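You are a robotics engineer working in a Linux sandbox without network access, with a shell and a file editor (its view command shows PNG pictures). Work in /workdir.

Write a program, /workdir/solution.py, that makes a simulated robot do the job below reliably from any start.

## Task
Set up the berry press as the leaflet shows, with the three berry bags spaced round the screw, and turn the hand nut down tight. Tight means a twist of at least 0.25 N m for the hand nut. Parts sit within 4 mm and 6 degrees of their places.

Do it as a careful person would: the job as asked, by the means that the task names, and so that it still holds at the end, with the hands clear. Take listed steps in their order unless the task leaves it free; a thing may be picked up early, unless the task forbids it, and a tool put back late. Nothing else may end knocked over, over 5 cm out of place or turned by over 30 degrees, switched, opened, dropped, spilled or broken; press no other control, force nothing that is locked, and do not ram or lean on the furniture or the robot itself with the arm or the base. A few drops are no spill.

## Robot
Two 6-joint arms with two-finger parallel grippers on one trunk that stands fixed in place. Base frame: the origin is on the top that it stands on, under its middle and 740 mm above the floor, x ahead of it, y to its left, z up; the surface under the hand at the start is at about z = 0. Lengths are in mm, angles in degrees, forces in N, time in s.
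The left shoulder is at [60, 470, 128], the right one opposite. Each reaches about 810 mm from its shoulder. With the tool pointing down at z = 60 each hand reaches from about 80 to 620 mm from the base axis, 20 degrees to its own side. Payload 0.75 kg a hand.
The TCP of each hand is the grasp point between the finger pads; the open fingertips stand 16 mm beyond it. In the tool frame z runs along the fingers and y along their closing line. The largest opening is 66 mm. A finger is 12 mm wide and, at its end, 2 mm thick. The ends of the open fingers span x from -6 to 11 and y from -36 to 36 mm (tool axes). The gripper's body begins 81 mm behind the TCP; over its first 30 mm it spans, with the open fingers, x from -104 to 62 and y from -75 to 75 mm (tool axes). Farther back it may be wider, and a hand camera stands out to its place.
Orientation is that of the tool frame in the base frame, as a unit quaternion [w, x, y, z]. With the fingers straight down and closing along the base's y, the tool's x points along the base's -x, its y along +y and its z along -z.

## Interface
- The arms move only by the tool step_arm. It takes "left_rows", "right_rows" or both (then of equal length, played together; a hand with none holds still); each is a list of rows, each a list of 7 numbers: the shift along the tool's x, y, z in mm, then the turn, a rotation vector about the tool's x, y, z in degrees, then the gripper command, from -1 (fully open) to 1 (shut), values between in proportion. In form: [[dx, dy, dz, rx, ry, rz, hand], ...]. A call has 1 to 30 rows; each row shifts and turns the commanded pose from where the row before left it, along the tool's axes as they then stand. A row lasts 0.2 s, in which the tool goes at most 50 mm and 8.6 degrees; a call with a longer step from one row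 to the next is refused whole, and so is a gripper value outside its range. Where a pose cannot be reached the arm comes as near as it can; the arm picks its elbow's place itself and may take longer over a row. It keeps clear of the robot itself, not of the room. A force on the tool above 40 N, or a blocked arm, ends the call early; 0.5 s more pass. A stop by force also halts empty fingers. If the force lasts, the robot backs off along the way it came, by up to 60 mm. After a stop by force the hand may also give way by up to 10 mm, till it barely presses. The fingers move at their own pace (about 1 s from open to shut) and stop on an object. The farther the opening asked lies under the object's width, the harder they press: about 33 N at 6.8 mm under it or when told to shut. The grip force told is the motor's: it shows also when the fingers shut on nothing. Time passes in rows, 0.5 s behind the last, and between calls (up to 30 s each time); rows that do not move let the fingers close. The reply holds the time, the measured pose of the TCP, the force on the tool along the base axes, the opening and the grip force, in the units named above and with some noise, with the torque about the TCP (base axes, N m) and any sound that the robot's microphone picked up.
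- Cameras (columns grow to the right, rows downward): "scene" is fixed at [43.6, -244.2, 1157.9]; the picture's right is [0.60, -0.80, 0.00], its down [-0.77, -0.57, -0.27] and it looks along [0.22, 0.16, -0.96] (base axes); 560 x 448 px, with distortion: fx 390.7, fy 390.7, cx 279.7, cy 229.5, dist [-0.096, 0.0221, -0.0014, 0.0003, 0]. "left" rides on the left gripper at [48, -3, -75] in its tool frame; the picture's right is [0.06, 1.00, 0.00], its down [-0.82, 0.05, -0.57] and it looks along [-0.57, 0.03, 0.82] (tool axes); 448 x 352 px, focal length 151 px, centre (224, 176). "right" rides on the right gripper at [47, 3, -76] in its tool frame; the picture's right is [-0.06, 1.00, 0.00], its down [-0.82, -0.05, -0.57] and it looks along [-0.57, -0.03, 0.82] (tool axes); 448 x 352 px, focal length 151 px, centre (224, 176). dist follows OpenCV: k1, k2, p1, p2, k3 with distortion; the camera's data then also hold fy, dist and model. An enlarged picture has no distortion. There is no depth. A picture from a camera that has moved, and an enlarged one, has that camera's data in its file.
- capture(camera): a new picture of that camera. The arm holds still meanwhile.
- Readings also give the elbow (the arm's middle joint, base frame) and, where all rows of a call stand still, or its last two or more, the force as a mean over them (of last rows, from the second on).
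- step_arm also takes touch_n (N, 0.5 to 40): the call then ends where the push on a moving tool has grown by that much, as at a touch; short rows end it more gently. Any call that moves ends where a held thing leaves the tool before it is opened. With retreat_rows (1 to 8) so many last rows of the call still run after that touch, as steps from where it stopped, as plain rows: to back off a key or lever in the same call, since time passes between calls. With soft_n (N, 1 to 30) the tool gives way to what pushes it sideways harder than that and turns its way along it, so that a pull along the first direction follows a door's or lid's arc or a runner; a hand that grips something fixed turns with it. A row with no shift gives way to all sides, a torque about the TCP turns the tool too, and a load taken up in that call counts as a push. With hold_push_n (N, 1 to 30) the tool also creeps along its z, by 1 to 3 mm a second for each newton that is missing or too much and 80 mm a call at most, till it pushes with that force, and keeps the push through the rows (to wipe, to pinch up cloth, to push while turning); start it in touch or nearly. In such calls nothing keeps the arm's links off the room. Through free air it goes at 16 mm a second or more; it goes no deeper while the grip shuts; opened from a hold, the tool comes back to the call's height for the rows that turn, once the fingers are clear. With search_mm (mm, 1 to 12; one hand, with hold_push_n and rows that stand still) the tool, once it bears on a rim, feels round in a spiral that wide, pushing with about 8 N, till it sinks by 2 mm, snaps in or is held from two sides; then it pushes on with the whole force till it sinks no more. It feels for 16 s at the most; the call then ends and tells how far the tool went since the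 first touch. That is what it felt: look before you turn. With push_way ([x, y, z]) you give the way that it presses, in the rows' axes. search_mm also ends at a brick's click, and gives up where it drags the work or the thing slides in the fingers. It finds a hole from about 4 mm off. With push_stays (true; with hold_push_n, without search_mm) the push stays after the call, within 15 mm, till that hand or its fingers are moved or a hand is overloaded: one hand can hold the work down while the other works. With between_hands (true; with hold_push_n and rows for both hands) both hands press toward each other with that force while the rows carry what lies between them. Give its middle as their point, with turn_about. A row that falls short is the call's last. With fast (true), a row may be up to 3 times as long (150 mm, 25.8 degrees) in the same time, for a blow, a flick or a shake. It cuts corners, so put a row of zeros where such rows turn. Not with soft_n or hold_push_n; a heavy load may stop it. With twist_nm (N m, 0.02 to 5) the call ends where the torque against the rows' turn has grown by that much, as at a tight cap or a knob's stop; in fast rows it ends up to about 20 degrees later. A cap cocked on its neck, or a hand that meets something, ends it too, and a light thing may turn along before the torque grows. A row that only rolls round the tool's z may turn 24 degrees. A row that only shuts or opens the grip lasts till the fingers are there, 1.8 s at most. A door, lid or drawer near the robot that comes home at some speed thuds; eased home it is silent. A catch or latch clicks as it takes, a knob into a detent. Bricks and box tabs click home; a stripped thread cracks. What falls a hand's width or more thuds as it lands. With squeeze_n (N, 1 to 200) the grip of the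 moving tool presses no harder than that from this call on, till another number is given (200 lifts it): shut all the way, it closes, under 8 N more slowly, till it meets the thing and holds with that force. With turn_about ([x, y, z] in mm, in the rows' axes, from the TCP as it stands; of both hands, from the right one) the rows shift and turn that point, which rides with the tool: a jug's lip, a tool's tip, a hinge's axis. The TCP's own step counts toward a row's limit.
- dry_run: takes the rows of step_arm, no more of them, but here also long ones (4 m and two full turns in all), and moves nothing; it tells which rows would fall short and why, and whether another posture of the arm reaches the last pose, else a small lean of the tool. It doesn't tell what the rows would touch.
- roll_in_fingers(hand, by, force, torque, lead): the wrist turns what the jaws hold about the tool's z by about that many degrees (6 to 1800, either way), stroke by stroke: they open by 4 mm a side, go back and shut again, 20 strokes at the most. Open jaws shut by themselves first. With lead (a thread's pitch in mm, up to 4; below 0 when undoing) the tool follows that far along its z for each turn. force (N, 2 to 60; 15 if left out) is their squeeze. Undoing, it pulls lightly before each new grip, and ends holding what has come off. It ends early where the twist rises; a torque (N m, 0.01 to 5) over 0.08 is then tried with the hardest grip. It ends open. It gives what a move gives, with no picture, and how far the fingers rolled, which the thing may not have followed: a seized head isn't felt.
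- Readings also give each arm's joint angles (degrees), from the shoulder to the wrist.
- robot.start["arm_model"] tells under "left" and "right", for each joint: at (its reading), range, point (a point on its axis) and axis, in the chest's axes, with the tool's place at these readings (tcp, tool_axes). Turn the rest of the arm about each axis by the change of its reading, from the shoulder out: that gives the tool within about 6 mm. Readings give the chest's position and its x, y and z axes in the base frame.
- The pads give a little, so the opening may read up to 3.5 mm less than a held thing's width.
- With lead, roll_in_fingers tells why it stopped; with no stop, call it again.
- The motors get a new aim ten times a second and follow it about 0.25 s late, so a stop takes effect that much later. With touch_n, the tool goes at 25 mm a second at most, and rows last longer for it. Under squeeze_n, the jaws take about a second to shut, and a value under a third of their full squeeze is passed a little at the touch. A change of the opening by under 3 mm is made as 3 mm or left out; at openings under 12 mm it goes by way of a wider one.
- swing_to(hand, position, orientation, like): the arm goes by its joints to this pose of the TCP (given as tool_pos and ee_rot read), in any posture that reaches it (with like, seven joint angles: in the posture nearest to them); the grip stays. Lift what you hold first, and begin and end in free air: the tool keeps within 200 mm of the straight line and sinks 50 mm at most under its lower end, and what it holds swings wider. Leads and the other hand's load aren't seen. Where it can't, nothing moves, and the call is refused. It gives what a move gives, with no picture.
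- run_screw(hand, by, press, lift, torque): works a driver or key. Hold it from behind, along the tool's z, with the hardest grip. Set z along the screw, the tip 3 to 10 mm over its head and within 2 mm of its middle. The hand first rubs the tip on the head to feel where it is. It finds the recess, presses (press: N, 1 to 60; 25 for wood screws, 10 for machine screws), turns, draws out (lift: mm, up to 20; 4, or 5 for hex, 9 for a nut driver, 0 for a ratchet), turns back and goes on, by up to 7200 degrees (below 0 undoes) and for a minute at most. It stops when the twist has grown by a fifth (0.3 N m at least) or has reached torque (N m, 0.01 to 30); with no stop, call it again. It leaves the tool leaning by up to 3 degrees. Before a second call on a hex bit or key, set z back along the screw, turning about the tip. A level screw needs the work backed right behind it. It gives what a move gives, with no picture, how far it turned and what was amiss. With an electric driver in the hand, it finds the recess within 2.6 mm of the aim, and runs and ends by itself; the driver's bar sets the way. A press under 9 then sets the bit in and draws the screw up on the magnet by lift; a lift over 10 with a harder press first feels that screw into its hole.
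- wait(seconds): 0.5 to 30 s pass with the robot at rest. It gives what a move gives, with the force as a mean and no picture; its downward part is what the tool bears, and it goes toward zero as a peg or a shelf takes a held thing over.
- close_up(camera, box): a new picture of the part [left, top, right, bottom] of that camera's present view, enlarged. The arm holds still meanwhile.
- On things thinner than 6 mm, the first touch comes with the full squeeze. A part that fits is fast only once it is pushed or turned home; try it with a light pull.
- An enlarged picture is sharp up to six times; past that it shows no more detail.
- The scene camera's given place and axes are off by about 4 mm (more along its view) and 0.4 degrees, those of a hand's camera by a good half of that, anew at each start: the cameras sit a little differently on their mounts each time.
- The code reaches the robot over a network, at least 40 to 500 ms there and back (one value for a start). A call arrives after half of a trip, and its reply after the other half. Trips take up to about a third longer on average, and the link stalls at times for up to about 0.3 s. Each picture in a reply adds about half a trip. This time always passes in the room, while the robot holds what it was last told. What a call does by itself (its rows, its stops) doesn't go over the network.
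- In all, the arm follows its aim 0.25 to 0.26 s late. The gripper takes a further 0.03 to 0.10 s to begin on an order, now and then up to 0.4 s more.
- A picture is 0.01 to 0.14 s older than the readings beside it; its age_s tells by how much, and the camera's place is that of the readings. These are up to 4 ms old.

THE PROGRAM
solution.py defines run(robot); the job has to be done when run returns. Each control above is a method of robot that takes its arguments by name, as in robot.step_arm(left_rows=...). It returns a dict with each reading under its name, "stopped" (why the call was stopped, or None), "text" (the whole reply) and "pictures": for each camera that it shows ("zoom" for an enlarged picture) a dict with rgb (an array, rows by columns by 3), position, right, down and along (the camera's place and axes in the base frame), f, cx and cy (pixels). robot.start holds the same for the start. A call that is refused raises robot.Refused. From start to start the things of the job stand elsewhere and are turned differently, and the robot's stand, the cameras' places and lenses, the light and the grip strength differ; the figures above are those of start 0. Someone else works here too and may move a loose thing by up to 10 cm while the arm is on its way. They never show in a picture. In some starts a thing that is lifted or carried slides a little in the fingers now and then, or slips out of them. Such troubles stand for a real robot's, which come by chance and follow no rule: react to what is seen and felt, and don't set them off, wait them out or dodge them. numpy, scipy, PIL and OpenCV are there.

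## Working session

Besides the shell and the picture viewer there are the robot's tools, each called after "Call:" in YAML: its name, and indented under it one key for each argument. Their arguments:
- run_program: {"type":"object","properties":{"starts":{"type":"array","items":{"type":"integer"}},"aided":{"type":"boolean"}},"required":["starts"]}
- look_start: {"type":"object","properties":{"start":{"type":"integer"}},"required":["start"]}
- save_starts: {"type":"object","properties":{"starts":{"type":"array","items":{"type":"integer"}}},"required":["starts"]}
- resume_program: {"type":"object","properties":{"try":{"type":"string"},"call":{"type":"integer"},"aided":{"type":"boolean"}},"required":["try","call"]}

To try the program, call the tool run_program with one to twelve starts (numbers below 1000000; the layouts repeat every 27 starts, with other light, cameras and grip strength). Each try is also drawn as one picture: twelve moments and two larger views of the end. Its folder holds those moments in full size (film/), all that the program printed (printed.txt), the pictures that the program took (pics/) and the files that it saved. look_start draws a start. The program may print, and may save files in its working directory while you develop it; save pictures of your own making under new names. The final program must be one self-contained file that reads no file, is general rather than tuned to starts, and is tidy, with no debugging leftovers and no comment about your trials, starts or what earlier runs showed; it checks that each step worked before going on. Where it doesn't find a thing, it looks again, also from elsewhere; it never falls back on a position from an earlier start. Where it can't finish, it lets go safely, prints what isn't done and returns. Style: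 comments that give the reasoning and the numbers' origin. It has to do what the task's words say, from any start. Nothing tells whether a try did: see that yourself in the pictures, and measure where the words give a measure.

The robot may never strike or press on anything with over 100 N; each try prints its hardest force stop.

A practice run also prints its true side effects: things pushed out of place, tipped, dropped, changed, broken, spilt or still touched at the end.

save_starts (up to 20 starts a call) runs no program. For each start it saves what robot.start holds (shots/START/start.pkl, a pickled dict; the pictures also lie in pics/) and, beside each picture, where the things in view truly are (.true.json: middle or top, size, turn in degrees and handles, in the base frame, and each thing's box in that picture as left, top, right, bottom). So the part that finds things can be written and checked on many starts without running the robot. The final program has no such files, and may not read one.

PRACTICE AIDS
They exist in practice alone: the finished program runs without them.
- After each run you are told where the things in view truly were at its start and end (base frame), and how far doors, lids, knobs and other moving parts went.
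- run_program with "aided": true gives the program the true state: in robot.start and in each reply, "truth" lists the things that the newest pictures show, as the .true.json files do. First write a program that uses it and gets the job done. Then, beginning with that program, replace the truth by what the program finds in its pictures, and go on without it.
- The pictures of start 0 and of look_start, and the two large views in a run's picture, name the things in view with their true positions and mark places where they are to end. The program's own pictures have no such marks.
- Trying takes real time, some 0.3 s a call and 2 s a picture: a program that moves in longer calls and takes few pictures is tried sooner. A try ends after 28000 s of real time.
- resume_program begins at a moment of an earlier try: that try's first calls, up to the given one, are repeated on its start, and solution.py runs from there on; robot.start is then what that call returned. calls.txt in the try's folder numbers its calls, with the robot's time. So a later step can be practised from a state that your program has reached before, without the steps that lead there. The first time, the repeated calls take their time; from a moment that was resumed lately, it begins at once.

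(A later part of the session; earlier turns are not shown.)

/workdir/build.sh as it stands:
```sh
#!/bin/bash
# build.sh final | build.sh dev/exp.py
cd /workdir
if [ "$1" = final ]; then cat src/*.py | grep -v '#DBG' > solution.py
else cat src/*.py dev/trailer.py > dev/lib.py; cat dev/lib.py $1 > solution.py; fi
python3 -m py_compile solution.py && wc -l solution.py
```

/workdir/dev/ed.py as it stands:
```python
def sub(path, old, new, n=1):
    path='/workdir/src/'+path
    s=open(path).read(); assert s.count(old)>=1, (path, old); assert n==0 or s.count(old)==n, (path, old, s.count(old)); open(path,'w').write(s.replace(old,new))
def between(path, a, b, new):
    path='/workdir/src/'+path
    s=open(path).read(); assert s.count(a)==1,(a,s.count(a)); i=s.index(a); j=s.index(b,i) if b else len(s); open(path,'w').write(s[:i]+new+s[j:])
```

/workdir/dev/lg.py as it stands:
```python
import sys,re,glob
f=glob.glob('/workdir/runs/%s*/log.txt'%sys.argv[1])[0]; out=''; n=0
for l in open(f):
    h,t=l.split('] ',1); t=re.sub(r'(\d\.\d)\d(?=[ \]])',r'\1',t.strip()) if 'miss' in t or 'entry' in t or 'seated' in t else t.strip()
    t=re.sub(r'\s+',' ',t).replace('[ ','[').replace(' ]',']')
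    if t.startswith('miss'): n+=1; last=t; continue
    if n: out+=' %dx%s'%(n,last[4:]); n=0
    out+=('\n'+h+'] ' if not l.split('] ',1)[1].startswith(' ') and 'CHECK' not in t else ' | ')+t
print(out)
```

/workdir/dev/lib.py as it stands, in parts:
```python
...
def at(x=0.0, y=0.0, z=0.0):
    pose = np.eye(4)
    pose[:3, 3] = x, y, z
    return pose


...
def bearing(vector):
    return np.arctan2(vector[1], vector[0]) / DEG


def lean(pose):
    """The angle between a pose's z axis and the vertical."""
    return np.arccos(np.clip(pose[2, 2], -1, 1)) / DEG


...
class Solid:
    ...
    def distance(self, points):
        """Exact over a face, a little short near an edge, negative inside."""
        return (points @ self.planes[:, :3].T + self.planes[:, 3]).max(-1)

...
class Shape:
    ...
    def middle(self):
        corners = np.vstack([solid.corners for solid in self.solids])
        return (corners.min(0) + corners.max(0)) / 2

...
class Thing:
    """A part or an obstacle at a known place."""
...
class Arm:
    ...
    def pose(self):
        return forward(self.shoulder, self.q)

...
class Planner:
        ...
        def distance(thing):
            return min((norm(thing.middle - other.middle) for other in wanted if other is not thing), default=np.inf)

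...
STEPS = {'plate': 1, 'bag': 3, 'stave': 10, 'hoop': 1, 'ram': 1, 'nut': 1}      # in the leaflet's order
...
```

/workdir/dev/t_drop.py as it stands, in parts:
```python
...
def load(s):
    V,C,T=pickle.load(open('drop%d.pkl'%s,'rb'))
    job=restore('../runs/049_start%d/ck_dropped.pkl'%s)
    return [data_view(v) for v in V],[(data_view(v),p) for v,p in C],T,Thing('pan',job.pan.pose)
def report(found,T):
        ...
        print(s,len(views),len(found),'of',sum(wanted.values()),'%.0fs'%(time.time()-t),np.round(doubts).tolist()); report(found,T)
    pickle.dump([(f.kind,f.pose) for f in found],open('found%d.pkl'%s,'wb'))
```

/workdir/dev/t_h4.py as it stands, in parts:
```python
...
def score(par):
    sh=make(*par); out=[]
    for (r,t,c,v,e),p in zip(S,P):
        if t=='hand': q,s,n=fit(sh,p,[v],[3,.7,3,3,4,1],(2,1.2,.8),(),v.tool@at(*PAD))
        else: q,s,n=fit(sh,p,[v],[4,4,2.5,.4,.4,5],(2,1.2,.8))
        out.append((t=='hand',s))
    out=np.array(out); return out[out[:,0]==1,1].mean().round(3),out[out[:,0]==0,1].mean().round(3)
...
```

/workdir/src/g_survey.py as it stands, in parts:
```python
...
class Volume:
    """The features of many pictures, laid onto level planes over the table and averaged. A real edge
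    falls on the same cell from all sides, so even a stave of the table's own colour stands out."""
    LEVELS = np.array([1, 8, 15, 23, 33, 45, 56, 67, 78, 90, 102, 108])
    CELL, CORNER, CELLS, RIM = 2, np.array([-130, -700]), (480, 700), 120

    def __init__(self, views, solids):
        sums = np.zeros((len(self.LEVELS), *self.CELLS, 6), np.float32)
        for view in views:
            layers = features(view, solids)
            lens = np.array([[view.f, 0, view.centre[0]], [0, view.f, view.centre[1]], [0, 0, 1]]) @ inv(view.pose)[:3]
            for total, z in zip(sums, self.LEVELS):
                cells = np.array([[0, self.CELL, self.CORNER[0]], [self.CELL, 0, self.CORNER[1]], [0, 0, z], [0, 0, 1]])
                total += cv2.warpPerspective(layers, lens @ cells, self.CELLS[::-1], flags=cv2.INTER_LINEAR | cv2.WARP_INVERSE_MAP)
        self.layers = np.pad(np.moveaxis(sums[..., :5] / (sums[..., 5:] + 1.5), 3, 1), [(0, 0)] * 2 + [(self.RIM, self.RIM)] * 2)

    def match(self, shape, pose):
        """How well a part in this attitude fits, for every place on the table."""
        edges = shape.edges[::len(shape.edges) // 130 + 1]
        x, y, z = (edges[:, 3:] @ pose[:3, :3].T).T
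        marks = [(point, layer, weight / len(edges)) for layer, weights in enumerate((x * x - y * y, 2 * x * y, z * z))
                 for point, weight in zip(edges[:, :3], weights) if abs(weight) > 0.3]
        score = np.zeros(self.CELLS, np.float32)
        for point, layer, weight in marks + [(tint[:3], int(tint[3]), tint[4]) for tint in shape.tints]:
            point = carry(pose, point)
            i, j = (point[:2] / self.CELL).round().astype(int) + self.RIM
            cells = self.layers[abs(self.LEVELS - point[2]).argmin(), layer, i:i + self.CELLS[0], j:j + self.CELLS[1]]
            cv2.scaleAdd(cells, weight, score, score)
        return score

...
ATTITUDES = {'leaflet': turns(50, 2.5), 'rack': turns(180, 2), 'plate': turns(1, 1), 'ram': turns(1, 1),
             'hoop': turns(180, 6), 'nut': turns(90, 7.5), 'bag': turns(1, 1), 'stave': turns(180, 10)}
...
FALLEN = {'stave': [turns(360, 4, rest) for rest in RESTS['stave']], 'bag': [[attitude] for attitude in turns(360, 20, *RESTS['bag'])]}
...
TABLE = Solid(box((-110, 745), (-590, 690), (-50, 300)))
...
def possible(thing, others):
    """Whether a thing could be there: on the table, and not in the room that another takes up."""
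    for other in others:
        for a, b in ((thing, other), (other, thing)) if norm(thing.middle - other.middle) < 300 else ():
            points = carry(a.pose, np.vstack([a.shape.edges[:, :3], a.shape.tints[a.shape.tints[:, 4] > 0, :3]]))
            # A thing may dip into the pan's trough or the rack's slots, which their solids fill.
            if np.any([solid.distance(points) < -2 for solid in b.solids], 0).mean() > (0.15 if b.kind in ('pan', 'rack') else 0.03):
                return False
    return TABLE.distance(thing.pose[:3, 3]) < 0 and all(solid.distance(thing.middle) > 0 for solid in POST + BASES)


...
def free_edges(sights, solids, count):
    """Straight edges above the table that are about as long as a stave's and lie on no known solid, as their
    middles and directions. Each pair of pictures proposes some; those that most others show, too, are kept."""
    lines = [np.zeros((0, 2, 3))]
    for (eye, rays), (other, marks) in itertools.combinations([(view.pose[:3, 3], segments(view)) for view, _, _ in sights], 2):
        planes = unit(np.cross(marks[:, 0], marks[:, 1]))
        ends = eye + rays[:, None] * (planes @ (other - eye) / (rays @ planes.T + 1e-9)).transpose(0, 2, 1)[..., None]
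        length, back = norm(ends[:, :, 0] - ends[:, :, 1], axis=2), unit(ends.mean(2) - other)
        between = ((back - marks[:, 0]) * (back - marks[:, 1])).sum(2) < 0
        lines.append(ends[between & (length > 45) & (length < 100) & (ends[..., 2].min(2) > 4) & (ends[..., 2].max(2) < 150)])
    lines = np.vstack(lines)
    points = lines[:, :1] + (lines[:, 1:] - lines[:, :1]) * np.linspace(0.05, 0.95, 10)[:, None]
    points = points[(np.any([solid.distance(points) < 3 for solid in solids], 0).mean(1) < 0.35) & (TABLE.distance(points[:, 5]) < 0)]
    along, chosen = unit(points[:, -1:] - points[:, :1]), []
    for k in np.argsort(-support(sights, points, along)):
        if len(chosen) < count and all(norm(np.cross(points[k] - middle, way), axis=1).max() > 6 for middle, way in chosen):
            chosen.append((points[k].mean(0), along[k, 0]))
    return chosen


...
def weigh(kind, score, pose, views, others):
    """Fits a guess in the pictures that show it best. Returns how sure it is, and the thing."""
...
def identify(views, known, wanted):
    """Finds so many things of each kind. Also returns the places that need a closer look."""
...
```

```bash
cd /workdir/dev; python3 lg.py 050 | cut -c1-620 | head -60
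```

```text
 | found leaflet 1.07 0.70 [641.27 146.87 128.79] lean 0 | found bag 1.36 0.79 [261.59 112.98 21.29] lean 95 | found stave 0.15 0.92 [369.8 396.09 32.47] lean 73 | found stave 0.16 0.86 [267.77 486.01 16.75] lean 90 | found stave 0.16 0.86 [288.3 75.57 57.97] lean 84 | found stave 0.14 0.86 [271.81 178.59 18.07] lean 90 | found stave 0.17 0.83 [370.65 395.41 32.79] lean 71
[377 571 459] survey 19 of 19 [[262.0, 113.0, 21.0], [370.0, 396.0, 32.0], [268.0, 486.0, 17.0], [288.0, 76.0, 58.0], [272.0, 179.0, 18.0], [371.0, 395.0, 33.0]] | found leaflet 1.07 0.70 [641.27 146.87 128.79] lean 0 | found bag 1.55 0.73 [261.9 112.55 20.15] lean 94 | found stave 0.15 0.93 [369.78 395.69 32.41] lean 73 | found stave 0.14 0.89 [288.48 75.32 57.86] lean 83 | found stave 0.13 0.88 [267.82 486.38 15.22] lean 90 | found stave 0.17 0.88 [267. 485.97 16.5] lean 90 | found stave 0.13 0.87 [272.1 178.13 16.31] lean 90
[408 659 566] survey 19 of 19 [[262.0, 113.0, 20.0], [370.0, 396.0, 32.0], [288.0, 75.0, 58.0], [268.0, 486.0, 15.0], [267.0, 486.0, 16.0], [272.0, 178.0, 16.0]]
[408 659 566] things leaflet [641. 147. 129.] rack [369. 271. 12.] plate [610. -319. 10.] ram [430. -188. 28.] hoop [220. -335. 6.] nut [110. -103. 12.] bag [125. 39. 26.] bag [215. 228. 25.] stave [197. 315. 55.] stave [488. 231. 55.] stave [195. 166. 55.] stave [487. 118. 55.] stave [509. 333. 55.] bag [262. 113. 20.] stave [370. 396. 32.] stave [288. 75. 58.] stave [268. 486. 15.] stave [267. 486. 16.] stave [272. 178. 16.]
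[408 659 568] MOVE stave [288. 75. 58.] left ([0, 0, 79], 90, -20, 17) [130. 180. 0.] 8.2 False | found 0.92 [0.39 -0.27 0.95 -0.13 0.1 -0.36] T[0 -3 0] tilt 83/83 1x [1.1 0.3 0.1] | gap 13.0 25.1 [0.47 0.57 -0.03] | in hand 0.90 [0.3 -0.5 -0.07 0.07 -0.16 0.23] T[1 -1 -1] | in hand 0.85 [0.03 -0.02 0. -0.06 0.04 0.04] T[1 -1 -2] 2x [0.0 0.0 11.0] | seated [0.4 0.1 0.0] | found 0.93 [-1.06 0.7 1.06 0.05 0.05 -0.1] T[1 -2 -2] | CHECKPOINT 00 425
[425 719 611] MOVE plate [610. -319. 10.] right ([0.0, 0.0, 14.0], 0, 35, 17) 0 12.0 False | found 0.94 [0.32 0.38 -0.62 0.08 -0.1 0.02] T[0 -2 0] 1x [-0.0 -0.1 -1.5] | gap 23.3 25.5 [-0.07 0.89 -1.53] | in hand 0.93 [-0.56 0.55 -0.19 -0.07 0.12 0.06] T[1 -2 -1] | in hand 0.91 [-0.02 -0.01 -0. -0.01 -0.1 0.01] T[0 -2 0] | pan 0.79 61 [-0.3 0.13 0.29] 2x [-0.2 0.2 5.8] | entry [-0.2 0.5 -10.2] | seated [0.5 0.5 0.7] | found 0.92 [0.76 -0.25 0.2 0.08 -0.14 0.01] T[1 -2 0] | CHECKPOINT 01 445
[445 756 652] MOVE bag [125. 39. 26.] right ([0, 0, 31], 0, 20, 17) 1 2.3 False | found 0.84 [0.47 0.08 -1.39 0.09 0.07 -0.] T[1 -1 1] 1x [-0.1 0.6 0.0] | gap 41.1 4.8 [-0.7 -0.28 -2.02] | in hand 0.83 [-0.92 0.53 -0.65 0.31 -0.01 -0.15] T[1 -1 0] | in hand 0.78 [0.08 0.08 -0.11 0.16 -0.1 -0.06] T[1 -2 0] | pan 0.80 121 [0.02 -0.33 -0.27] 2x [-0.1 0.0 6.5] | seated [-0.2 0.0 1.1] | found 0.82 [-0.05 -1.42 1.25 -0.03 -0. 0.02] T[1 -2 -1] | CHECKPOINT 02 463
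[463 788 680] MOVE bag [215. 228. 25.] left ([0, 0, 31], 0, 20, 17) 2 2.9 False | found 0.84 [0.61 -0.31 -0.08 -0.25 -0.04 0.01] T[0 -1 0] 1x [0.4 -0.3 1.5] | gap 40.7 5.2 [0.51 -0.71 1.12] | in hand 0.80 [0.12 -0.24 -0.45 0.13 0.48 -0.06] T[0 -2 0] | in hand 0.80 [-0.01 -0.12 0.12 -0.36 0.24 0.13] T[0 -1 0] | pan 0.82 121 [-0.06 0.57 0.12] 1x [-0.1 0.4 6.9] | seated [-0.1 -0.0 0.4] | found 0.86 [0.04 0.52 1.32 -0.06 0.1 0.] T[1 -2 -1] | CHECKPOINT 03 481
[481 820 709] MOVE stave [272. 178. 16.] left ([0, 0, 52], 90, 75, 17) [130. -180. 0.] 13.6 False | found 0.90 [0.44 -0.84 -0.03 0.01 -0.02 -1.82] T[0 0 0] tilt 90/90 1x [0.7 -0.2 -0.1] | gap 13.0 25.1 [0.9 -0.05 -0.94] | in hand 0.89 [1.29 -0.53 0.03 -0.25 -0.27 0.2] T[0 -2 0] | in hand 0.89 [0.07 -0.02 0.02 0.05 -0.06 -0.02] T[0 -2 1] 1x [0.4 0.0 7.4] | seated [1.2 -0.3 -1.1] | found 0.83 [-1.48 0.7 -0.25 -0. 0.03 -0.06] T[1 -2 -1] | CHECKPOINT 03 497
[497 849 736] MOVE stave [195. 166. 55.] left ([0, 0, 79], 90, 0, 17) [130. 270. 0.] 0.3 False | found 0.88 [0.77 0.11 0.73 0.05 -0.38 -0.8] T[1 -1 -1] 1x [0.3 -0.3 1.0] | gap 13.0 25.0 [0.34 -0.09 -1.07] | in hand 0.92 [-0.16 -0.53 0.2 -0.29 -0.03 -0.12] T[1 -2 -1] | in hand 0.91 [0. 0.02 0.06 -0.02 0.07 -0.04] T[1 -1 -1] 2x [0.6 -0.0 11.3] | seated [-0.2 0.7 0.1] | found 0.93 [-0.51 -0.42 0.47 0.12 -0.03 -0.18] T[1 -2 -1] | CHECKPOINT 03 514
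[514 882 767] MOVE bag [262. 113. 20.] right ([0, 0, 26], 0, 90, 17) 0 23.4 False | found 0.88 [-0.29 -0.2 0.62 -1.1 1.11 -0.39] T[2 -2 1] tilt 95/95 1x [-0.6 0.9 -2.0] | gap 40.3 4.7 [-1.1 -0.12 -5.07] | in hand 0.66 [-0.77 0.66 -1.38 0.12 -0.72 -0.93] T[0 -2 0] tilt 2/1 | in hand 0.69 [0.14 -0.02 -0.05 -0.02 -1.16 -0.15] T[1 -2 -1] | pan 0.86 85 [0.32 0.13 -0.02] 1x [0.2 0.1 8.6] | seated [-0.0 1.0 1.7] | found 0.80 [2.07 0.22 0.8 0.16 -0.14 -0.03] T[0 -2 0] | CHECKPOINT 04 533
[533 922 802] MOVE stave [370. 396. 32.] left ([0, 0, 79], 90, -45, 17) 8 7.5 False | found 0.93 [-0.02 0.11 0.34 0.09 0.07 -0.29] T[0 0 -1] tilt 73/73 1x [0.1 -0.5 0.3] | gap 13.0 25.2 [-0.4 -0.37 -0.89] | in hand 0.92 [-0.54 -0.52 0.53 0.27 0.03 0.25] T[1 -1 -2] | in hand 0.92 [0.22 -0.06 -0.4 0.05 0.06 0.04] T[1 -2 -3] | pan 0.77 52 [0.03 -0.03 0.32] 1x [-0.3 -0.1 8.3] | entry [-1.4 1.4 -8.1] | seated [-0.3 0.1 0.6] | found 0.93 [-0.5 0.42 0.94 -0.01 -0.04 -0.03] T[1 -1 -2] | CHECKPOINT 05 553
[553 964 842] MOVE stave [488. 231. 55.] left ([0, 0, 79], 90, 30, 17) 5 3.3 False | found 0.92 [0.15 -0.02 0.44 0.12 -0.07 -0.03] T[0 -1 -1] 1x [-0.4 0.0 0.3] | gap 13.0 24.8 [0.04 -0.51 -0.71] | in hand 0.89 [0.43 -0.52 0.37 -0.41 -0.13 0.24] T[0 -2 -1] | in hand 0.90 [0.05 0. -0.05 0.01 -0.01 0.01] T[0 -2 -1] | pan 0.74 69 [0.02 0.22 -0.22] 5x [0.5 -0.1 5.3] | entry [-0.6 0.6 -8.2] | seated [-0.4 -0.4 0.5] | found 0.95 [0.2 -0.19 0.75 -0. 0.1 -0.06] T[1 -3 -2] | CHECKPOINT 06 575
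[575 1004 881] MOVE stave [131. 180. 56.] left ([0, 0, 79], 90, 0, 17) 7 2.6 False | found 0.94 [0.34 -0.31 -0.81 0.06 -0.12 -0.03] T[1 -2 -1] 1x [-0.3 0.3 1.4] | gap 13.0 24.8 [-0.58 0.19 0.86] | in hand 0.91 [0.06 -0.48 -0.05 -0.31 0.37 -0.01] T[1 -1 -2] | in hand 0.93 [0.09 0.01 -0.15 0.01 -0.03 0.] T[1 -2 -2] | pan 0.72 35 [0.32 0.16 -0.68] 2x [0.4 -0.2 7.9] | entry [-0.5 0.3 -7.5] | seated [-0.4 -0.3 1.0] | found 0.92 [0.9 -0.1 1.61 0.07 -0.04 -0.09] T[1 -2 -2] | CHECKPOINT 07 594
[594 1035 915] MOVE stave [131. -181. 55.] right ([0, 0, 79], 90, 0, 17) 0 2.4 False | found 0.89 [0.03 -0.76 0.79 0.06 0.15 0.35] T[1 -1 -2] 1x [0.9 1.1 2.4] | gap 13.0 25.1 [0.65 1.08 1.9] | in hand 0.92 [-0.17 0.54 0.14 -0.52 0.24 0.28] T[1 -1 -1] | in hand 0.93 [0.04 0.05 -0.08 -0.08 -0.01 -0.15] T[1 -1 -1] | pan 0.75 64 [-0.26 -0.23 -1.02] 2x [-0.3 0.0 4.9] | entry [-1.7 -1.7 -9.6] | seated [-1.1 0.3 1.2] | found 0.90 [0.55 0.42 1.51 0.14 0.11 -0.01] T[1 -1 -1] | CHECKPOINT 08 614
[614 1068 953] MOVE stave [197. 315. 55.] left ([0, 0, 79], 90, 0, 17) [130. 60. 0.] 1.8 True | found 0.94 [0.29 0.02 0.54 0.1 -0.1 -0.42] T[1 -1 -1] 1x [0.3 -1.3 2.4] | gap 13.0 24.9 [0.39 -1.59 1.42] | in hand 0.89 [0.06 -0.55 0.3 -0.76 0.21 -0.04] T[1 -2 -1] | in hand 0.92 [0.02 -0.02 -0.06 0.1 -0.03 0.05] T[1 -2 -1] 2x [0.1 -0.4 11.7] | seated [0.1 -0.2 0.1] | found 0.93 [0.29 0.55 0.83 0.17 -0.11 0.01] T[1 -2 -2] | CHECKPOINT 08 632
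[632 1101 984] MOVE stave [130. 60. 56.] right ([0, 0, 79], 90, 10, 17) 4 1.8 False | found 0.94 [-0.2 -0.22 -0.42 0.23 -0.1 0.15] T[1 -1 -1] 1x [-0.2 0.7 -0.] | gap 13.0 24.5 [-0.58 0.94 -0.7] | in hand 0.93 [-0.88 0.59 0.33 -0.32 -0.23 0.08] T[1 -1 -1] | in hand 0.94 [0.02 -0.02 -0.12 0.05 -0. 0.04] T[1 -2 -2] | pan 0.67 56 [0.08 0.18 -0.8] 1x [-0.1 -0.0 7.3] | entry [-1.6 -0.7 -7.8] | seated [-0.3 0.2 1.1] | found 0.95 [0.28 -0.33 1.49 0. 0.03 0.07] T[1 -1 -2] | CHECKPOINT 09 651
[651 1135 1019] MOVE stave [130. 271. 55.] right ([0, 0, 79], 90, 60, 17) 3 11.7 False | found 0.94 [-0.9 -1.01 -0.61 0.07 -0.01 0.13] T[1 0 -1] 3x [-0.9 1.7 1.9] | gap 13.0 24.9 [-0.34 1.43 0.5] | in hand 0.85 [-0.85 0.59 0.07 -0.22 -0.13 0.31] T[1 -1 -1] | in hand 0.85 [0.2 0.04 -0.2 -0.05 0.04 -0.09] T[2 -1 -1] | pan 0.71 36 [0.41 -0.12 -0.57] 3x [-0.2 -0.2 10.6] | entry [1.2 0.1 1.3] | in hand 0.88 [-0.83 -0.02 1.09 -0.08 1.59 -0.11] T[1 -2 -1] tilt 0/2 2x [-0.1 0.0 10.4] | entry [0.1 1.6 1.0] | in hand 0.89 [0.56 0.02 -0.82 0.1 -1.33 -0.1] T[1 -2 -1] 1x [-0.2 0.0 9.1] | entry [-1.9 -1.2 -6.9] | seated [-0.6 
[684 1193 1084] MOVE stave [487. 118. 55.] left ([0, 0, 79], 90, 30, 17) 2 4.3 False | found 0.92 [-0.16 -0.49 0.48 -0.04 -0.05 0.2] T[1 -1 -2] 1x [-0.7 0.0 -0.3] | gap 13.0 24.6 [-0.93 0.23 -2.02] | in hand 0.94 [0.03 -0.45 0.27 0.23 -0.24 -0.02] T[1 -2 -1] | in hand 0.93 [0.04 -0.03 -0.07 0.07 -0.02 0.09] T[1 -1 -1] | pan 0.78 53 [0.01 -0.19 0.19] 4x [-0.4 -0.5 10.0] | entry [-0.5 0.8 -8.2] | seated [-0.3 0.3 0.0] | found 0.93 [-0.3 -0.7 0.63 0.05 -0.04 0.04] T[1 -2 -2] | CHECKPOINT 11 706
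[706 1235 1128] MOVE stave [509. 333. 55.] left ([0, 0, 79], 90, 10, 17) 6 2.1 False | found 0.91 [0.34 -0.25 0.64 0.07 -0.2 -0.43] T[1 -1 -1] 1x [0.8 -0.5 -0.4] | gap 13.0 25.5 [1.07 -0.47 -1.29] | in hand 0.95 [-0.49 -0.5 0.47 -0.68 0.07 -0.02] T[1 -2 -1] | in hand 0.90 [0.27 -0.08 -0.11 0.24 0.74 0.03] T[2 -3 -1] | pan 0.69 34 [0.04 0.36 -0.2] 4x [-0.1 0.6 8.3] | entry [-1.3 0.7 -8.5] | seated [-0.6 -0.0 0.6] | found 0.92 [0.4 0.2 1.04 0. -0.11 0.04] T[2 -2 -2] | CHECKPOINT 12 727
[727 1273 1169] MOVE stave [268. 486. 15.] left ([0, 0, 79], 90, -90, 17) [121.82 81.82 16.5] 19.5 True | found 0.00 [0. 0. 0. 0. 0. -0.] T[2 -2 2] tilt 90/90
[729 1281 1175] MISHAP the stave is not seen where it should be | found stave 0.16 0.86 [267.65 485.93 16.66] lean 90 | found stave 0.16 0.84 [466.27 78.04 7.95] lean 90
[831 1382 1294] survey 7 of 7 [[268.0, 486.0, 17.0], [466.0, 78.0, 8.0]] | found stave 0.09 0.85 [267.6 485.88 15.98] lean 90 | found stave 0.16 0.82 [466.55 77.74 7.46] lean 90
[844 1438 1364] survey 7 of 7 [[268.0, 486.0, 16.0], [467.0, 78.0, 7.0]]
[844 1438 1364] things leaflet [634. 146. 128.] rack [370. 271. 12.] ram [430. -188. 28.] hoop [220. -335. 6.] nut [110. -103. 12.] stave [268. 486. 16.] stave [467. 78. 7.]
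[844 1438 1366] MOVE stave [467. 78. 7.] left ([-4.0, 0.0, 72.0], 0, 60, 17) [280. -150. 0.] 14.6 True | found 0.86 [-1.59 -0.27 0.02 -0.05 0.47 -0.06] T[1 -3 -2] tilt 90/91 1x [0.0 0.1 -1.2] | gap 31.9 25.4 [-0.1 -0.14 -1.74] | in hand 0.86 [-1.34 -0.47 0.61 -0.05 -0.16 -0.18] T[1 -2 -1] | in hand 0.88 [0.09 0.01 -0.06 -0.19 -0.05 -0.1] T[1 -2 -1] 4x [0.1 0. 7.9] | seated [0.7 -1. 0.1] | found 0.87 [1.58 -0.23 0.13 0. -0.02 0.08] T[1 -2 -1] | CHECKPOINT 12 864
[864 1505 1421] MOVE stave [281. -151. 55.] right ([0, 0, 79], 90, 0, 17) 1 0.6 False | found 0.93 [0.12 -0.06 0.18 0.13 0.25 0.3] T[1 -2 -1] 1x [0.6 1.3 1.2] | gap 13.0 25.5 [0.54 1.5 0.17] | in hand 0.90 [-0.2 0.63 0.15 0.18 0.2 0.04] T[0 -1 -1] | in hand 0.91 [0.08 0.03 -0.21 -0.02 -0.06 -0.06] T[0 0 -1] | pan 0.67 38 [-0.1 -0.3 -0.66] 5x [0.4 -0.2 9.3] | entry [-2.1 -0.7 -9.4] | seated [-1.1 0.2 1.0] | found 0.90 [0.45 -0.43 1.86 0.1 0.07 0.03] T[0 -1 -2] | CHECKPOINT 13 887
[887 1548 1470] MOVE stave [268. 486. 16.] left ([0, 0, 52], 90, -90, 17) [121.82 81.82 16.5] 21.8 True | found 0.87 [0.41 1.84 0.14 0.8 -0.07 0.45] T[3 -2 0] tilt 90/91 1x [1.2 -0.0 2.0] | gap 13.0 24.3 [1.16 -0.08 1.02] | in hand 0.85 [0.12 -0.49 1.19 -0.09 0.98 -0.05] T[0 -2 0] tilt 89/89 | in hand 0.85 [0.01 -0.04 -0.09 0. 0.08 0.06] T[0 -3 0] tilt 89/90 2x [-0.1 0.4 9.5] | seated [-0.0 0.6 0.2] | found 0.90 [0.07 1.39 -0.23 1.53 -0.02 1.52] T[1 -3 1] tilt 90/92 | CHECKPOINT 13 905
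[905 1586 1505] MOVE stave [160. 121. 16.] left ([0, 0, 79], 90, -45, 17) [130. 180. 0.] 9.3 True | found 0.93 [-0.62 -1.21 1.2 -1.44 0.1 -1.51] T[-1 -3 0] tilt 90/90 1x [1.7 -0.4 1.4] | gap 13.0 25.1 [1.65 -0.96 0.41] | in hand 0.91 [-0.38 -0.49 0.56 0.52 -0.12 0.17] T[1 -1 -1] | in hand 0.90 [-0. -0.02 -0.03 0.07 0.01 -0.04] T[1 -1 -1] 4x [0.1 -0.3 10.1] | seated [0.6 -0.8 0.1] | found 0.94 [0.2 0.96 0.52 0.07 -0.11 -0.14] T[0 -2 -2] | CHECKPOINT 13 924
[924 1622 1539] MOVE stave [131. 180. 56.] left ([0, 0, 79], 90, 0, 17) 9 0.8 False | found 0.90 [0.26 -0.33 -0.13 0.07 -0.06 -0.12] T[1 -2 -1] 1x [0.2 -0.3 2.1] | gap 13.0 24.4 [0.38 -0.49 1.6] | in hand 0.93 [-0.22 -0.49 0.23 -0.27 0.32 0.06] T[1 -2 -1] | in hand 0.93 [0.03 0.01 -0.09 0. -0.03 -0.03] T[0 -2 -2] | pan 0.68 36 [-0.03 0.12 -0.83] 2x [0.1 -0.5 8.6] | entry [-0.1 1.3 -8.8] | seated [0.1 -0.1 1.2] | found 0.95 [0.14 -0.14 1.72 0.03 -0.52 -0.17] T[1 -2 -2] | CHECKPOINT 14 943
[943 1653 1569] MOVE hoop [220. -335. 6.] right ([23.0, -70.0, 12.0], -162, 0, 17) 0 13.6 False | found 0.89 [-0.11 0.95 0.61 -0.26 -0.08 -0.87] T[1 -1 1] 2x [0.7 -0.1 0.7] | gap 3.3 24.8 [0.27 -0.26 -0.2] | in hand 0.89 [0.87 0.29 -1.89 -0.89 0.33 0.13] T[0 -1 0] | in hand 0.87 [0.39 0.04 -0.1 -0.07 -0.06 -0.24] T[0 -1 0] | pan 0.68 67 [0.02 -0.07 -0.1] 1x [0.0 -0.2 7.1] | entry [0.1 0.0 -8.8] | seated [0.4 0.4 1.] | found 0.96 [-0.28 2.58 -0.45 -0.09 0.25 -0.43] T[0 -1 1] | CHECKPOINT 15 963
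[963 1690 1612] MOVE ram [430. -188. 28.] right ([0, 0, 46], 0, 20, 17) 0 2.0 False | found 0.96 [-0.07 0.49 -0.35 0.1 -0.09 -0.6] 1x [1.5 0.8 0.3] | gap 36.7 25.3 [0.56 1.57 -0.48] | in hand 0.95 [-0.12 0.42 -0.75 -0.05 -0.32 -0.] | in hand 0.96 [-0.02 0.04 -0.01 0.03 0. -0.01] | pan 0.00 0 [-0. 0. 0.] 2x [0.0 -0.4 1.4] | entry [0.3 0.8 -10.7] | seated [0.1 1.3 0.4] | found 0.94 [1.07 -0.59 -0.25 0.08 -0.06 0.19] | CHECKPOINT 16 982
[982 1721 1658] MOVE nut [110. -103. 12.] right ([0, 0, 17], 0, 28, 17) 0 4.4 False | found 0.93 [-0. 0.36 -0.65 0.02 0.03 0.03] 2x [0.7 0.2 -0.0] | gap 57.4 24.9 [0.63 0.08 -0.72] | in hand 0.82 [-1.6 0.6 -0.09 -0.1 -0.09 0.22] | in hand 0.88 [0.02 0.02 -0.01 -0.06 0.09 0.04] | pan 0.00 0 [-0. 0. 0.] 5x [0.5 -0. 5.7] | entry [-2.0 1.2 -2.5] | tug [0.03 0.24 0.14] [-2.4, -13.5, -10.8] None | seated [0.7 0.7 0.1] | found 0.90 [0.33 0.07 -0.84 0.01 0.07 -1.22] | CHECKPOINT 17 1007 | found 0.88 [0.13 -0.27 -1. 0. 0.08 -1.26] 1x [1.4 -0. -0.6] | gap 57.9 24.8 [-1.12 1.24 -1.56] | found 0.87 [0.09 -0.31 0.73 -0.01 -0.
[1143 2100 2404] END
```

View /workdir/runs/050_start16/film.png

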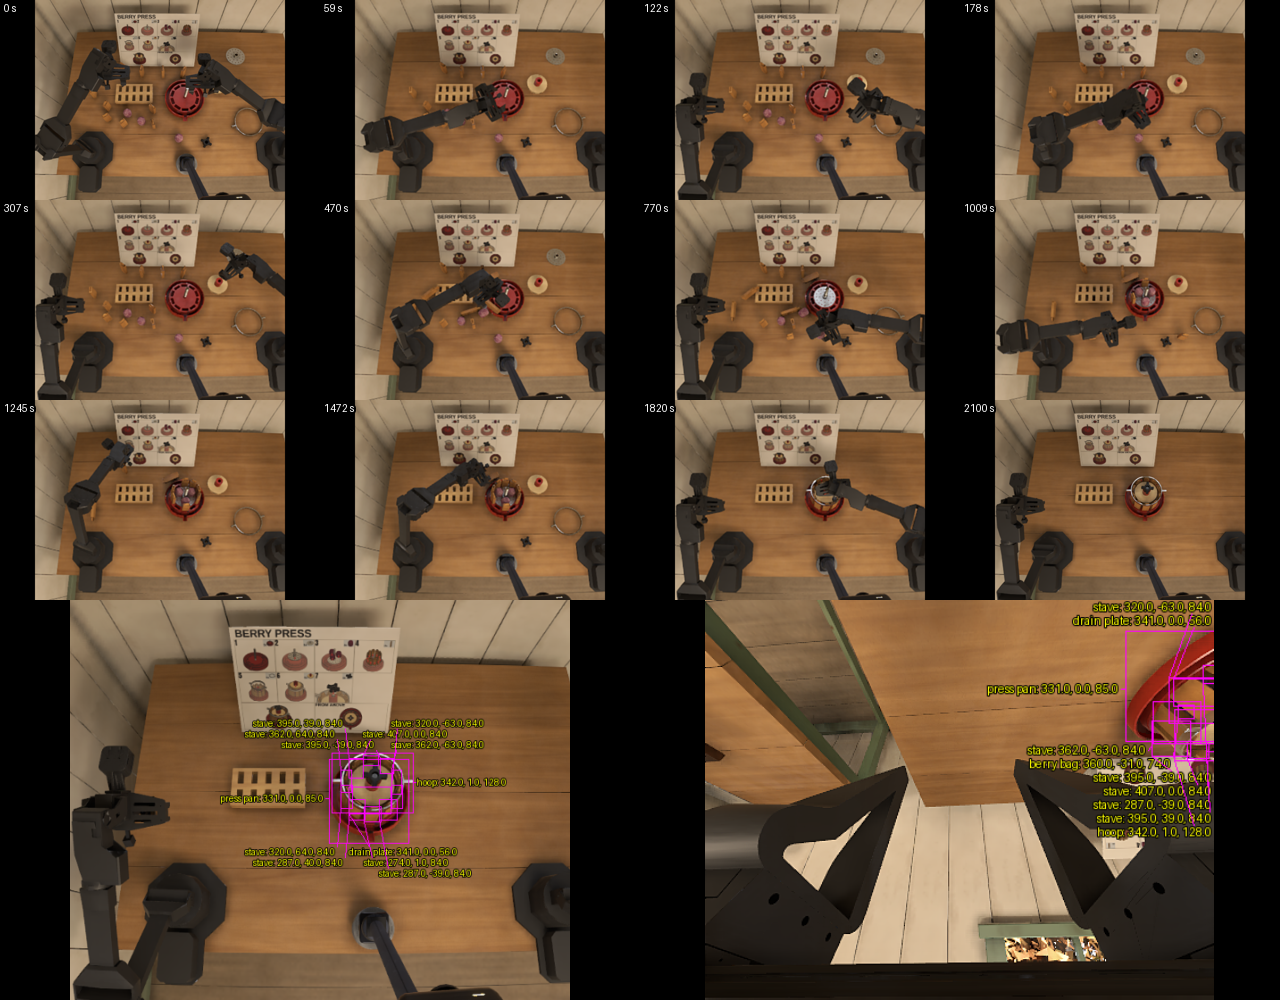

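```bash
cd /workdir
cp -r src dev/src_050; for d in runs/048* runs/049*; do echo $d $(stat -c '%y' $d/solution.py | cut -c12-19) $(stat -c '%y' $d/ck_00.pkl 2>/dev/null| cut -c12-19) $(stat -c '%y' $d/log.txt | cut -c12-19) $(tail -1 $d/log.txt | cut -c1-20); done; nproc; free -m; python3 dev/lg.py 050 | tail -2 | cut -c500-3000
```

```text
runs/048_start0 18:54:09 18:57:33 19:18:38 [840 1372 1468] END
runs/048_start13 18:53:59 18:58:44 19:18:31 [661 1240 1472] END
runs/048_start14 18:53:59 18:57:12 19:19:07 [710 1212 1507] END
runs/048_start5 18:53:59 18:57:41 19:27:58 [882 1692 2038] END
runs/048_start6 18:54:00 18:58:21 20:17:48 [2582 3917 5027] END
runs/048_start9 18:54:09 18:57:05 19:20:29 [694 1177 1579] END
runs/049_start15 20:25:58 20:32:31 20:38:36 [528 854 757] TRUE s
runs/049_start16 20:25:58 20:29:25 20:35:11 [410 632 551] TRUE s
runs/049_start17 20:25:58 20:28:47 20:34:18 [416 558 498] TRUE b
runs/049_start19 20:25:58 20:26:23 [12 28 23] first lef
2
               total        used        free      shared  buff/cache   available
Mem:            3984         335        3700          13         144        3649
Swap:              0           0           0
.13 -0.27 -1. 0. 0.08 -1.26] 1x [1.4 -0. -0.6] | gap 57.9 24.8 [-1.12 1.24 -1.56] | found 0.87 [0.09 -0.31 0.73 -0.01 -0.02 -3.17] | gap 57.9 24.2 [-0.82 -0.47 -0.47] | found 0.87 [-0.04 -0.19 -0.02 0.05 -0.12 -3.09] | gap 57.9 25.4 [-0.54 -0.87 0.16] | found 0.89 [-0.02 -0.5 -0.11 0.16 -0.13 -3.04] | gap 57.9 25.0 [-0.69 -0.85 -0.09] | found 0.88 [0.09 -0.4 -0.42 0.08 -0.04 -2.98] | gap 57.9 24.6 [-0.71 -1.33 -0.77] | found 0.86 [-0.17 -0.42 0.14 0.06 -0.1 -3.05] | gap 57.9 25.0 [-0.9 -1.34 -0.54] | found 0.89 [-0.09 -0.44 -0.03 0.17 -0.25 -3.07] | gap 57.9 24.2 [-0.71 -1.13 0.39] | found 0.89 [0.16 -0.21 0.19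 0.24 -0.32 -2.95] | gap 57.9 24.9 [-0.66 -0.6 -0.54] | found 0.89 [-0.01 -0.52 -0.09 0.08 0.02 -2.79] | gap 57.9 24.5 [-0.59 -0.79 -0.74] | found 0.91 [0.14 -0.46 -0.1 0.12 -0.15 -3.06] | gap 57.9 24.6 [-0.82 -0.79 -0.03] | found 0.83 [0. -0.76 0.15 0.44 -0.32 -2.49] | gap 57.9 25.0 [-0.45 -1.58 -0.27] | found 0.89 [-0.13 -0.62 0.25 -0.02 -0.08 -3.18] | gap 57.9 24.7 [-0.66 -1.17 -0.12] | found 0.88 [-0.16 -0.65 -0.18 0.07 0.06 -2.72] | gap 57.9 25.4 [-0.73 -0.61 -0.81] | found 0.88 [-0.12 -0.52 -0.28 0.01 -0.02 -2.94] | gap 57.9 25.4 [-0.66 -1. 0.31] | found 0.86 [0.03 -0.35 0.31 0.19 -0.24 -2.71] | gap 58.1 24.4 [-1.11 0.71 -1.36] | found 0.88 [-0.24 -0.64 0.28 0.13 -0.19 -3.94] | gap 58.1 25.1 [-0.69 -0.41 -1.3] | found 0.88 [-0.02 -0.63 -0.54 0.07 0.09 -4.01] | gap 57.9 25.0 [-0.89 -0.09 0.63] | found 0.88 [0.23 -0.48 -0.14 0.1 0.06 -3.55] | gap 57.9 24.7 [-0.91 -0.47 0.17] | found 0.86 [-0.18 -0.68 0.32 -0.07 0.03 -4.37] | gap 58.1 24.8 [-0.7 -1.17 -0.29] | found 0.89 [-0.15 -0.76 -0.12 0.09 0.07 -3.33] | gap 57.9 24.5 [-0.68 -0.23 0.51] | found 0.88 [0.09 -0.45 -0.04 0.05 0.06 -3.03] | gap 57.9 24.6 [-0.71 -0.35 -0.15] | found 0.88 [0.11 -0.51 0.28 0.09 -0.01 -2.53] | gap 57.9 25.3 [-0.36 -1.43 -0.2] | found 0.84 [0.05 -0.85 -0.1 -0.13 0.03 -3.51] | gap 57.9 25.0 [-0.34 -1.18 0.3] | found 0.88 [0.44 -0.72 -0.04 -0.09 -0.12 -3.22] | gap 57.9 24.4 [-0.37 -0.81 -0.86] | stop stopped in row 5 (right hand): the torque grew by the amount asked; the commanded pose is now the measured one -0.3 | found 0.90 [0.32 -0.49 -0.33 0.05 -0.03 -1.1] 1x [0.6 -0.5 -0.8] | nut above ram 0.2 | gap 57.4 24.8 [-0.52 0.93 -1.71] | wrench 0.43 57.4
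```

```bash
cd /workdir/dev; cat > /tmp/e4.py <<'EOF'
import sys; sys.path.insert(0,'/workdir/dev')
from ed import *
sub('g_survey.py','''    for other in others:
        for a, b in ((thing''','''    for other in others:
        if thing.kind == other.kind and norm(thing.middle - other.middle) < 10:
            return False
        for a, b in ((thing''')
EOF
python3 /tmp/e4.py; (cd ..; ./build.sh dev/x_none.py); grep -h -B3 "not seen where" ../runs/0[34]*/log.txt | grep MOVE | cut -c1-80; cat > /tmp/t.py <<'EOF'
import sys; sys.path.insert(0,'/workdir/dev')
from t_drop import *
import resource
for s in (15,16,17):
    V,C,T,pan=load(s); F=[Thing(k,p) for k,p in pickle.load(open('found%d.pkl'%s,'rb'))]
    for b in [f for f in F if f.kind=='bag' and lean(f.pose)>5]:
        O=[f for f in F if f is not b]+[pan]
        for views in (V,V+[v for v,p in C]):
            R=[weigh('bag',1.3,at(*b.middle[:2])@a[0],views,O) for a in [ATTITUDES['bag']]+FALLEN['bag']]
            print(s,b.middle.round(),' '.join('%d:%.0f'%(bearing(t.pose[:,2]) if lean(t.pose)>5 else 999,100*su) for su,t in sorted([r for r in R if r[1]],key=lambda r:-r[0])[:9]))
print(resource.getrusage(0).ru_maxrss/1000)
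views=V+[v for v,p in C]; views+=[copy.deepcopy(v) for v in V]; t=time.time()
found,d=identify(views,[pan],dict(STEPS,rack=1,leaflet=1)); print(len(views),len(found),time.time()-t,resource.getrusage(0).ru_maxrss/1000); report(found,T)
EOF
python3 /tmp/t.py | grep -v "  found"
```

```text
2014 solution.py
[151 162 189] MOVE plate [ 459. -377.   10.] right ([0.0, 0.0, 14.0], 0, 35) 0 1
[152 202 208] MOVE plate [ 567. -269.   11.] right ([0.0, 0.0, 14.0], 0, 35) 0 1
[614 988 1046] MOVE hoop [ 240. -449.    7.] right ([23.0, -70.0, 12.0], -162, 0
[2075 3145 3971] MOVE stave [282. 657.  16.] left ([0, 0, 79], 90, 60) [160.  60
15 [142. 187.  22.] 999:69 -57:68 -45:68 138:67 124:65 157:64 -21:64 -82:62 179:62
15 [142. 187.  22.] -54:67 999:63 -44:60 120:60 -22:60 139:60 2:59 -80:59 101:58
16 [262. 113.  21.] 126:78 -57:69 999:66 135:65 -39:62 100:61 84:60 161:59 -178:59
16 [262. 113.  21.] 126:76 -57:62 134:61 -44:59 999:59 179:59 -77:58 80:57 58:57
17 [236. 211.  21.] 79:76 -96:71 68:68 999:67 -85:67 95:67 122:65 137:64 21:64
17 [236. 211.  21.] 81:73 999:65 -96:63 65:63 3:61 97:61 -117:60 -82:60 118:60
17 [ 95. 121.  21.] 125:75 -55:73 134:66 80:64 100:63 -118:62 -75:62 -42:62 999:61
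17 [ 95. 121.  21.] 126:72 -56:69 132:63 -45:63 999:62 101:60 82:60 155:59 -24:59
208.956
165 19 90.41580986976624 1204.048
    bag [98.0, 120.0, 21.0] 95 -> d 3 lean 95
    bag [239.0, 210.0, 21.0] 87 -> d 3 lean 88
    stave [234.0, 24.0, 7.0] 90 -> d 5 lean 90
    stave [148.0, -192.0, 7.0] 90 -> d 4 lean 90
    stave [275.0, 118.0, 26.0] 79 -> d 2 lean 79
    stave [240.0, -32.0, 15.0] 82 -> d 3 lean 83
    stave [43.0, -113.0, 7.0] 90 -> d 4 lean 90
```

```bash
cd /workdir/dev; cat > /tmp/e5.py <<'EOF'
import sys; sys.path.insert(0,'/workdir/dev')
from ed import *
sub('g_survey.py','''        self.layers = np.pad(np.moveaxis(sums[..., :5] / (sums[..., 5:] + 1.5), 3, 1), [(0, 0)] * 2 + [(self.RIM, self.RIM)] * 2)
''','''        sums[..., :5] /= sums[..., 5:] + 1.5
        self.layers = np.moveaxis(sums[..., :5], 3, 1).copy()
''')
sub('g_survey.py','CELL, CORNER, CELLS, RIM = 2, np.array([-130, -700]), (480, 700), 120','CELL, CORNER, CELLS = 2, np.array([-130, -700]), (480, 700)')
sub('g_survey.py','''            i, j = (point[:2] / self.CELL).round().astype(int) + self.RIM
            cells = self.layers[abs(self.LEVELS - point[2]).argmin(), layer, i:i + self.CELLS[0], j:j + self.CELLS[1]]
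            cv2.scaleAdd(cells, weight, score, score)
''','''            shift = (point[:2] / self.CELL).round().astype(int)
            source, target = (tuple(slice(max(by, 0), size + min(by, 0)) for by, size in zip(sign * shift, self.CELLS)) for sign in (1, -1))
            cells = self.layers[abs(self.LEVELS - point[2]).argmin(), layer]
            cv2.scaleAdd(cells[source], weight, score[target], score[target])
''')
sub('g_survey.py','''    points = points[(np.any([solid.distance(points) < 3 for solid in solids], 0).mean(1) < 0.35) & (TABLE.distance(points[:, 5]) < 0)]
''','''    known = [np.any([solid.distance(column) < 3 for solid in solids], 0) for column in points.transpose(1, 0, 2)]
    points = points[(np.mean(known, 0) < 0.35) & (TABLE.distance(points[:, 5]) < 0)]
''')
sub('g_survey.py','''        if len(chosen) < count and all(norm(np.cross(points[k] - middle, way), axis=1).max() > 6 for middle, way in chosen):
            chosen.append((points[k].mean(0), along[k, 0]))
''','''        if len(chosen) < count and all(norm(np.cross(points[k] - middle, way), axis=1).max() > 6 for middle, way in chosen):
            chosen.append((points[k].mean(0), along[k, 0]))
''')
EOF
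python3 /tmp/e5.py; (cd ..; ./build.sh dev/x_none.py); cat > /tmp/t.py <<'EOF'
import sys; sys.path.insert(0,'/workdir/dev')
from t_drop import *
import resource,cProfile,pstats
V,C,T,pan=load(17)
views=V+[v for v,p in C]; views+=[copy.deepcopy(v) for v in V]; t=time.time()
pr=cProfile.Profile(); pr.enable()
found,d=identify(views,[pan],dict(STEPS,rack=1,leaflet=1)); pr.disable(); print(len(views),len(found),time.time()-t,resource.getrusage(0).ru_maxrss/1000); report(found,T)
pstats.Stats(pr).sort_stats('cumtime').print_stats(22)
EOF
python3 /tmp/t.py | grep -v "  found" | cut -c1-130
```

```text
2017 solution.py
165 19 94.94336342811584 581.452
    bag [98.0, 120.0, 21.0] 95 -> d 3 lean 95
    bag [239.0, 210.0, 21.0] 87 -> d 3 lean 88
    stave [234.0, 24.0, 7.0] 90 -> d 5 lean 90
    stave [148.0, -192.0, 7.0] 90 -> d 4 lean 90
    stave [275.0, 118.0, 26.0] 79 -> d 2 lean 79
    stave [240.0, -32.0, 15.0] 82 -> d 3 lean 83
    stave [43.0, -113.0, 7.0] 90 -> d 4 lean 90
         30048143 function calls (30048122 primitive calls) in 94.691 seconds

   Ordered by: cumulative time
   List reduced from 272 to 22 due to restriction <22>

   ncalls  tottime  percall  cumtime  percall filename:lineno(function)
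        1    0.005    0.005   94.943   94.943 /workdir/dev/lib.py:1252(identify)
        3    2.534    0.845   39.362   13.121 /workdir/dev/lib.py:1096(__init__)
    52696    8.045    0.000   28.198    0.001 /workdir/dev/lib.py:366(shows)
      226    0.014    0.000   27.854    0.123 /workdir/dev/lib.py:1231(weigh)
     1276    0.992    0.001   23.219    0.018 /workdir/dev/lib.py:407(fit)
        1    0.047    0.047   22.890   22.890 /workdir/dev/lib.py:1209(askew_staves)
  2142183   21.758    0.000   21.758    0.000 {method 'reduce' of 'numpy.ufunc' objects}
      495    3.186    0.006   20.280    0.041 /workdir/dev/lib.py:1068(features)
    10236    0.314    0.000   17.122    0.002 /workdir/dev/lib.py:378(outline)
     5940   16.296    0.003   16.296    0.003 {warpPerspective}
        1    1.326    1.326   13.668   13.668 /workdir/dev/lib.py:1188(free_edges)
       61    0.659    0.011   13.120    0.215 /workdir/dev/lib.py:1176(support)
   753054    3.319    0.000   13.095    0.000 /workdir/dev/lib.py:66(unit)
        1    0.002    0.002   10.936   10.936 /workdir/dev/lib.py:1225(raised_bags)
    63161    4.598    0.000    9.215    0.000 /workdir/dev/lib.py:104(hides)
    68916    0.034    0.000    5.238    0.000 {method 'sum' of 'numpy.ndarray' objects}
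       33    0.277    0.008    4.827    0.146 /workdir/dev/lib.py:1122(peaks)
   102814    2.794    0.000    4.513    0.000 /workdir/dev/lib.py:355(project)
   836708    0.284    0.000    4.344    0.000 {method 'max' of 'numpy.ndarray' objects}
      576    0.476    0.001    4.311    0.007 /workdir/dev/lib.py:1107(match)
```

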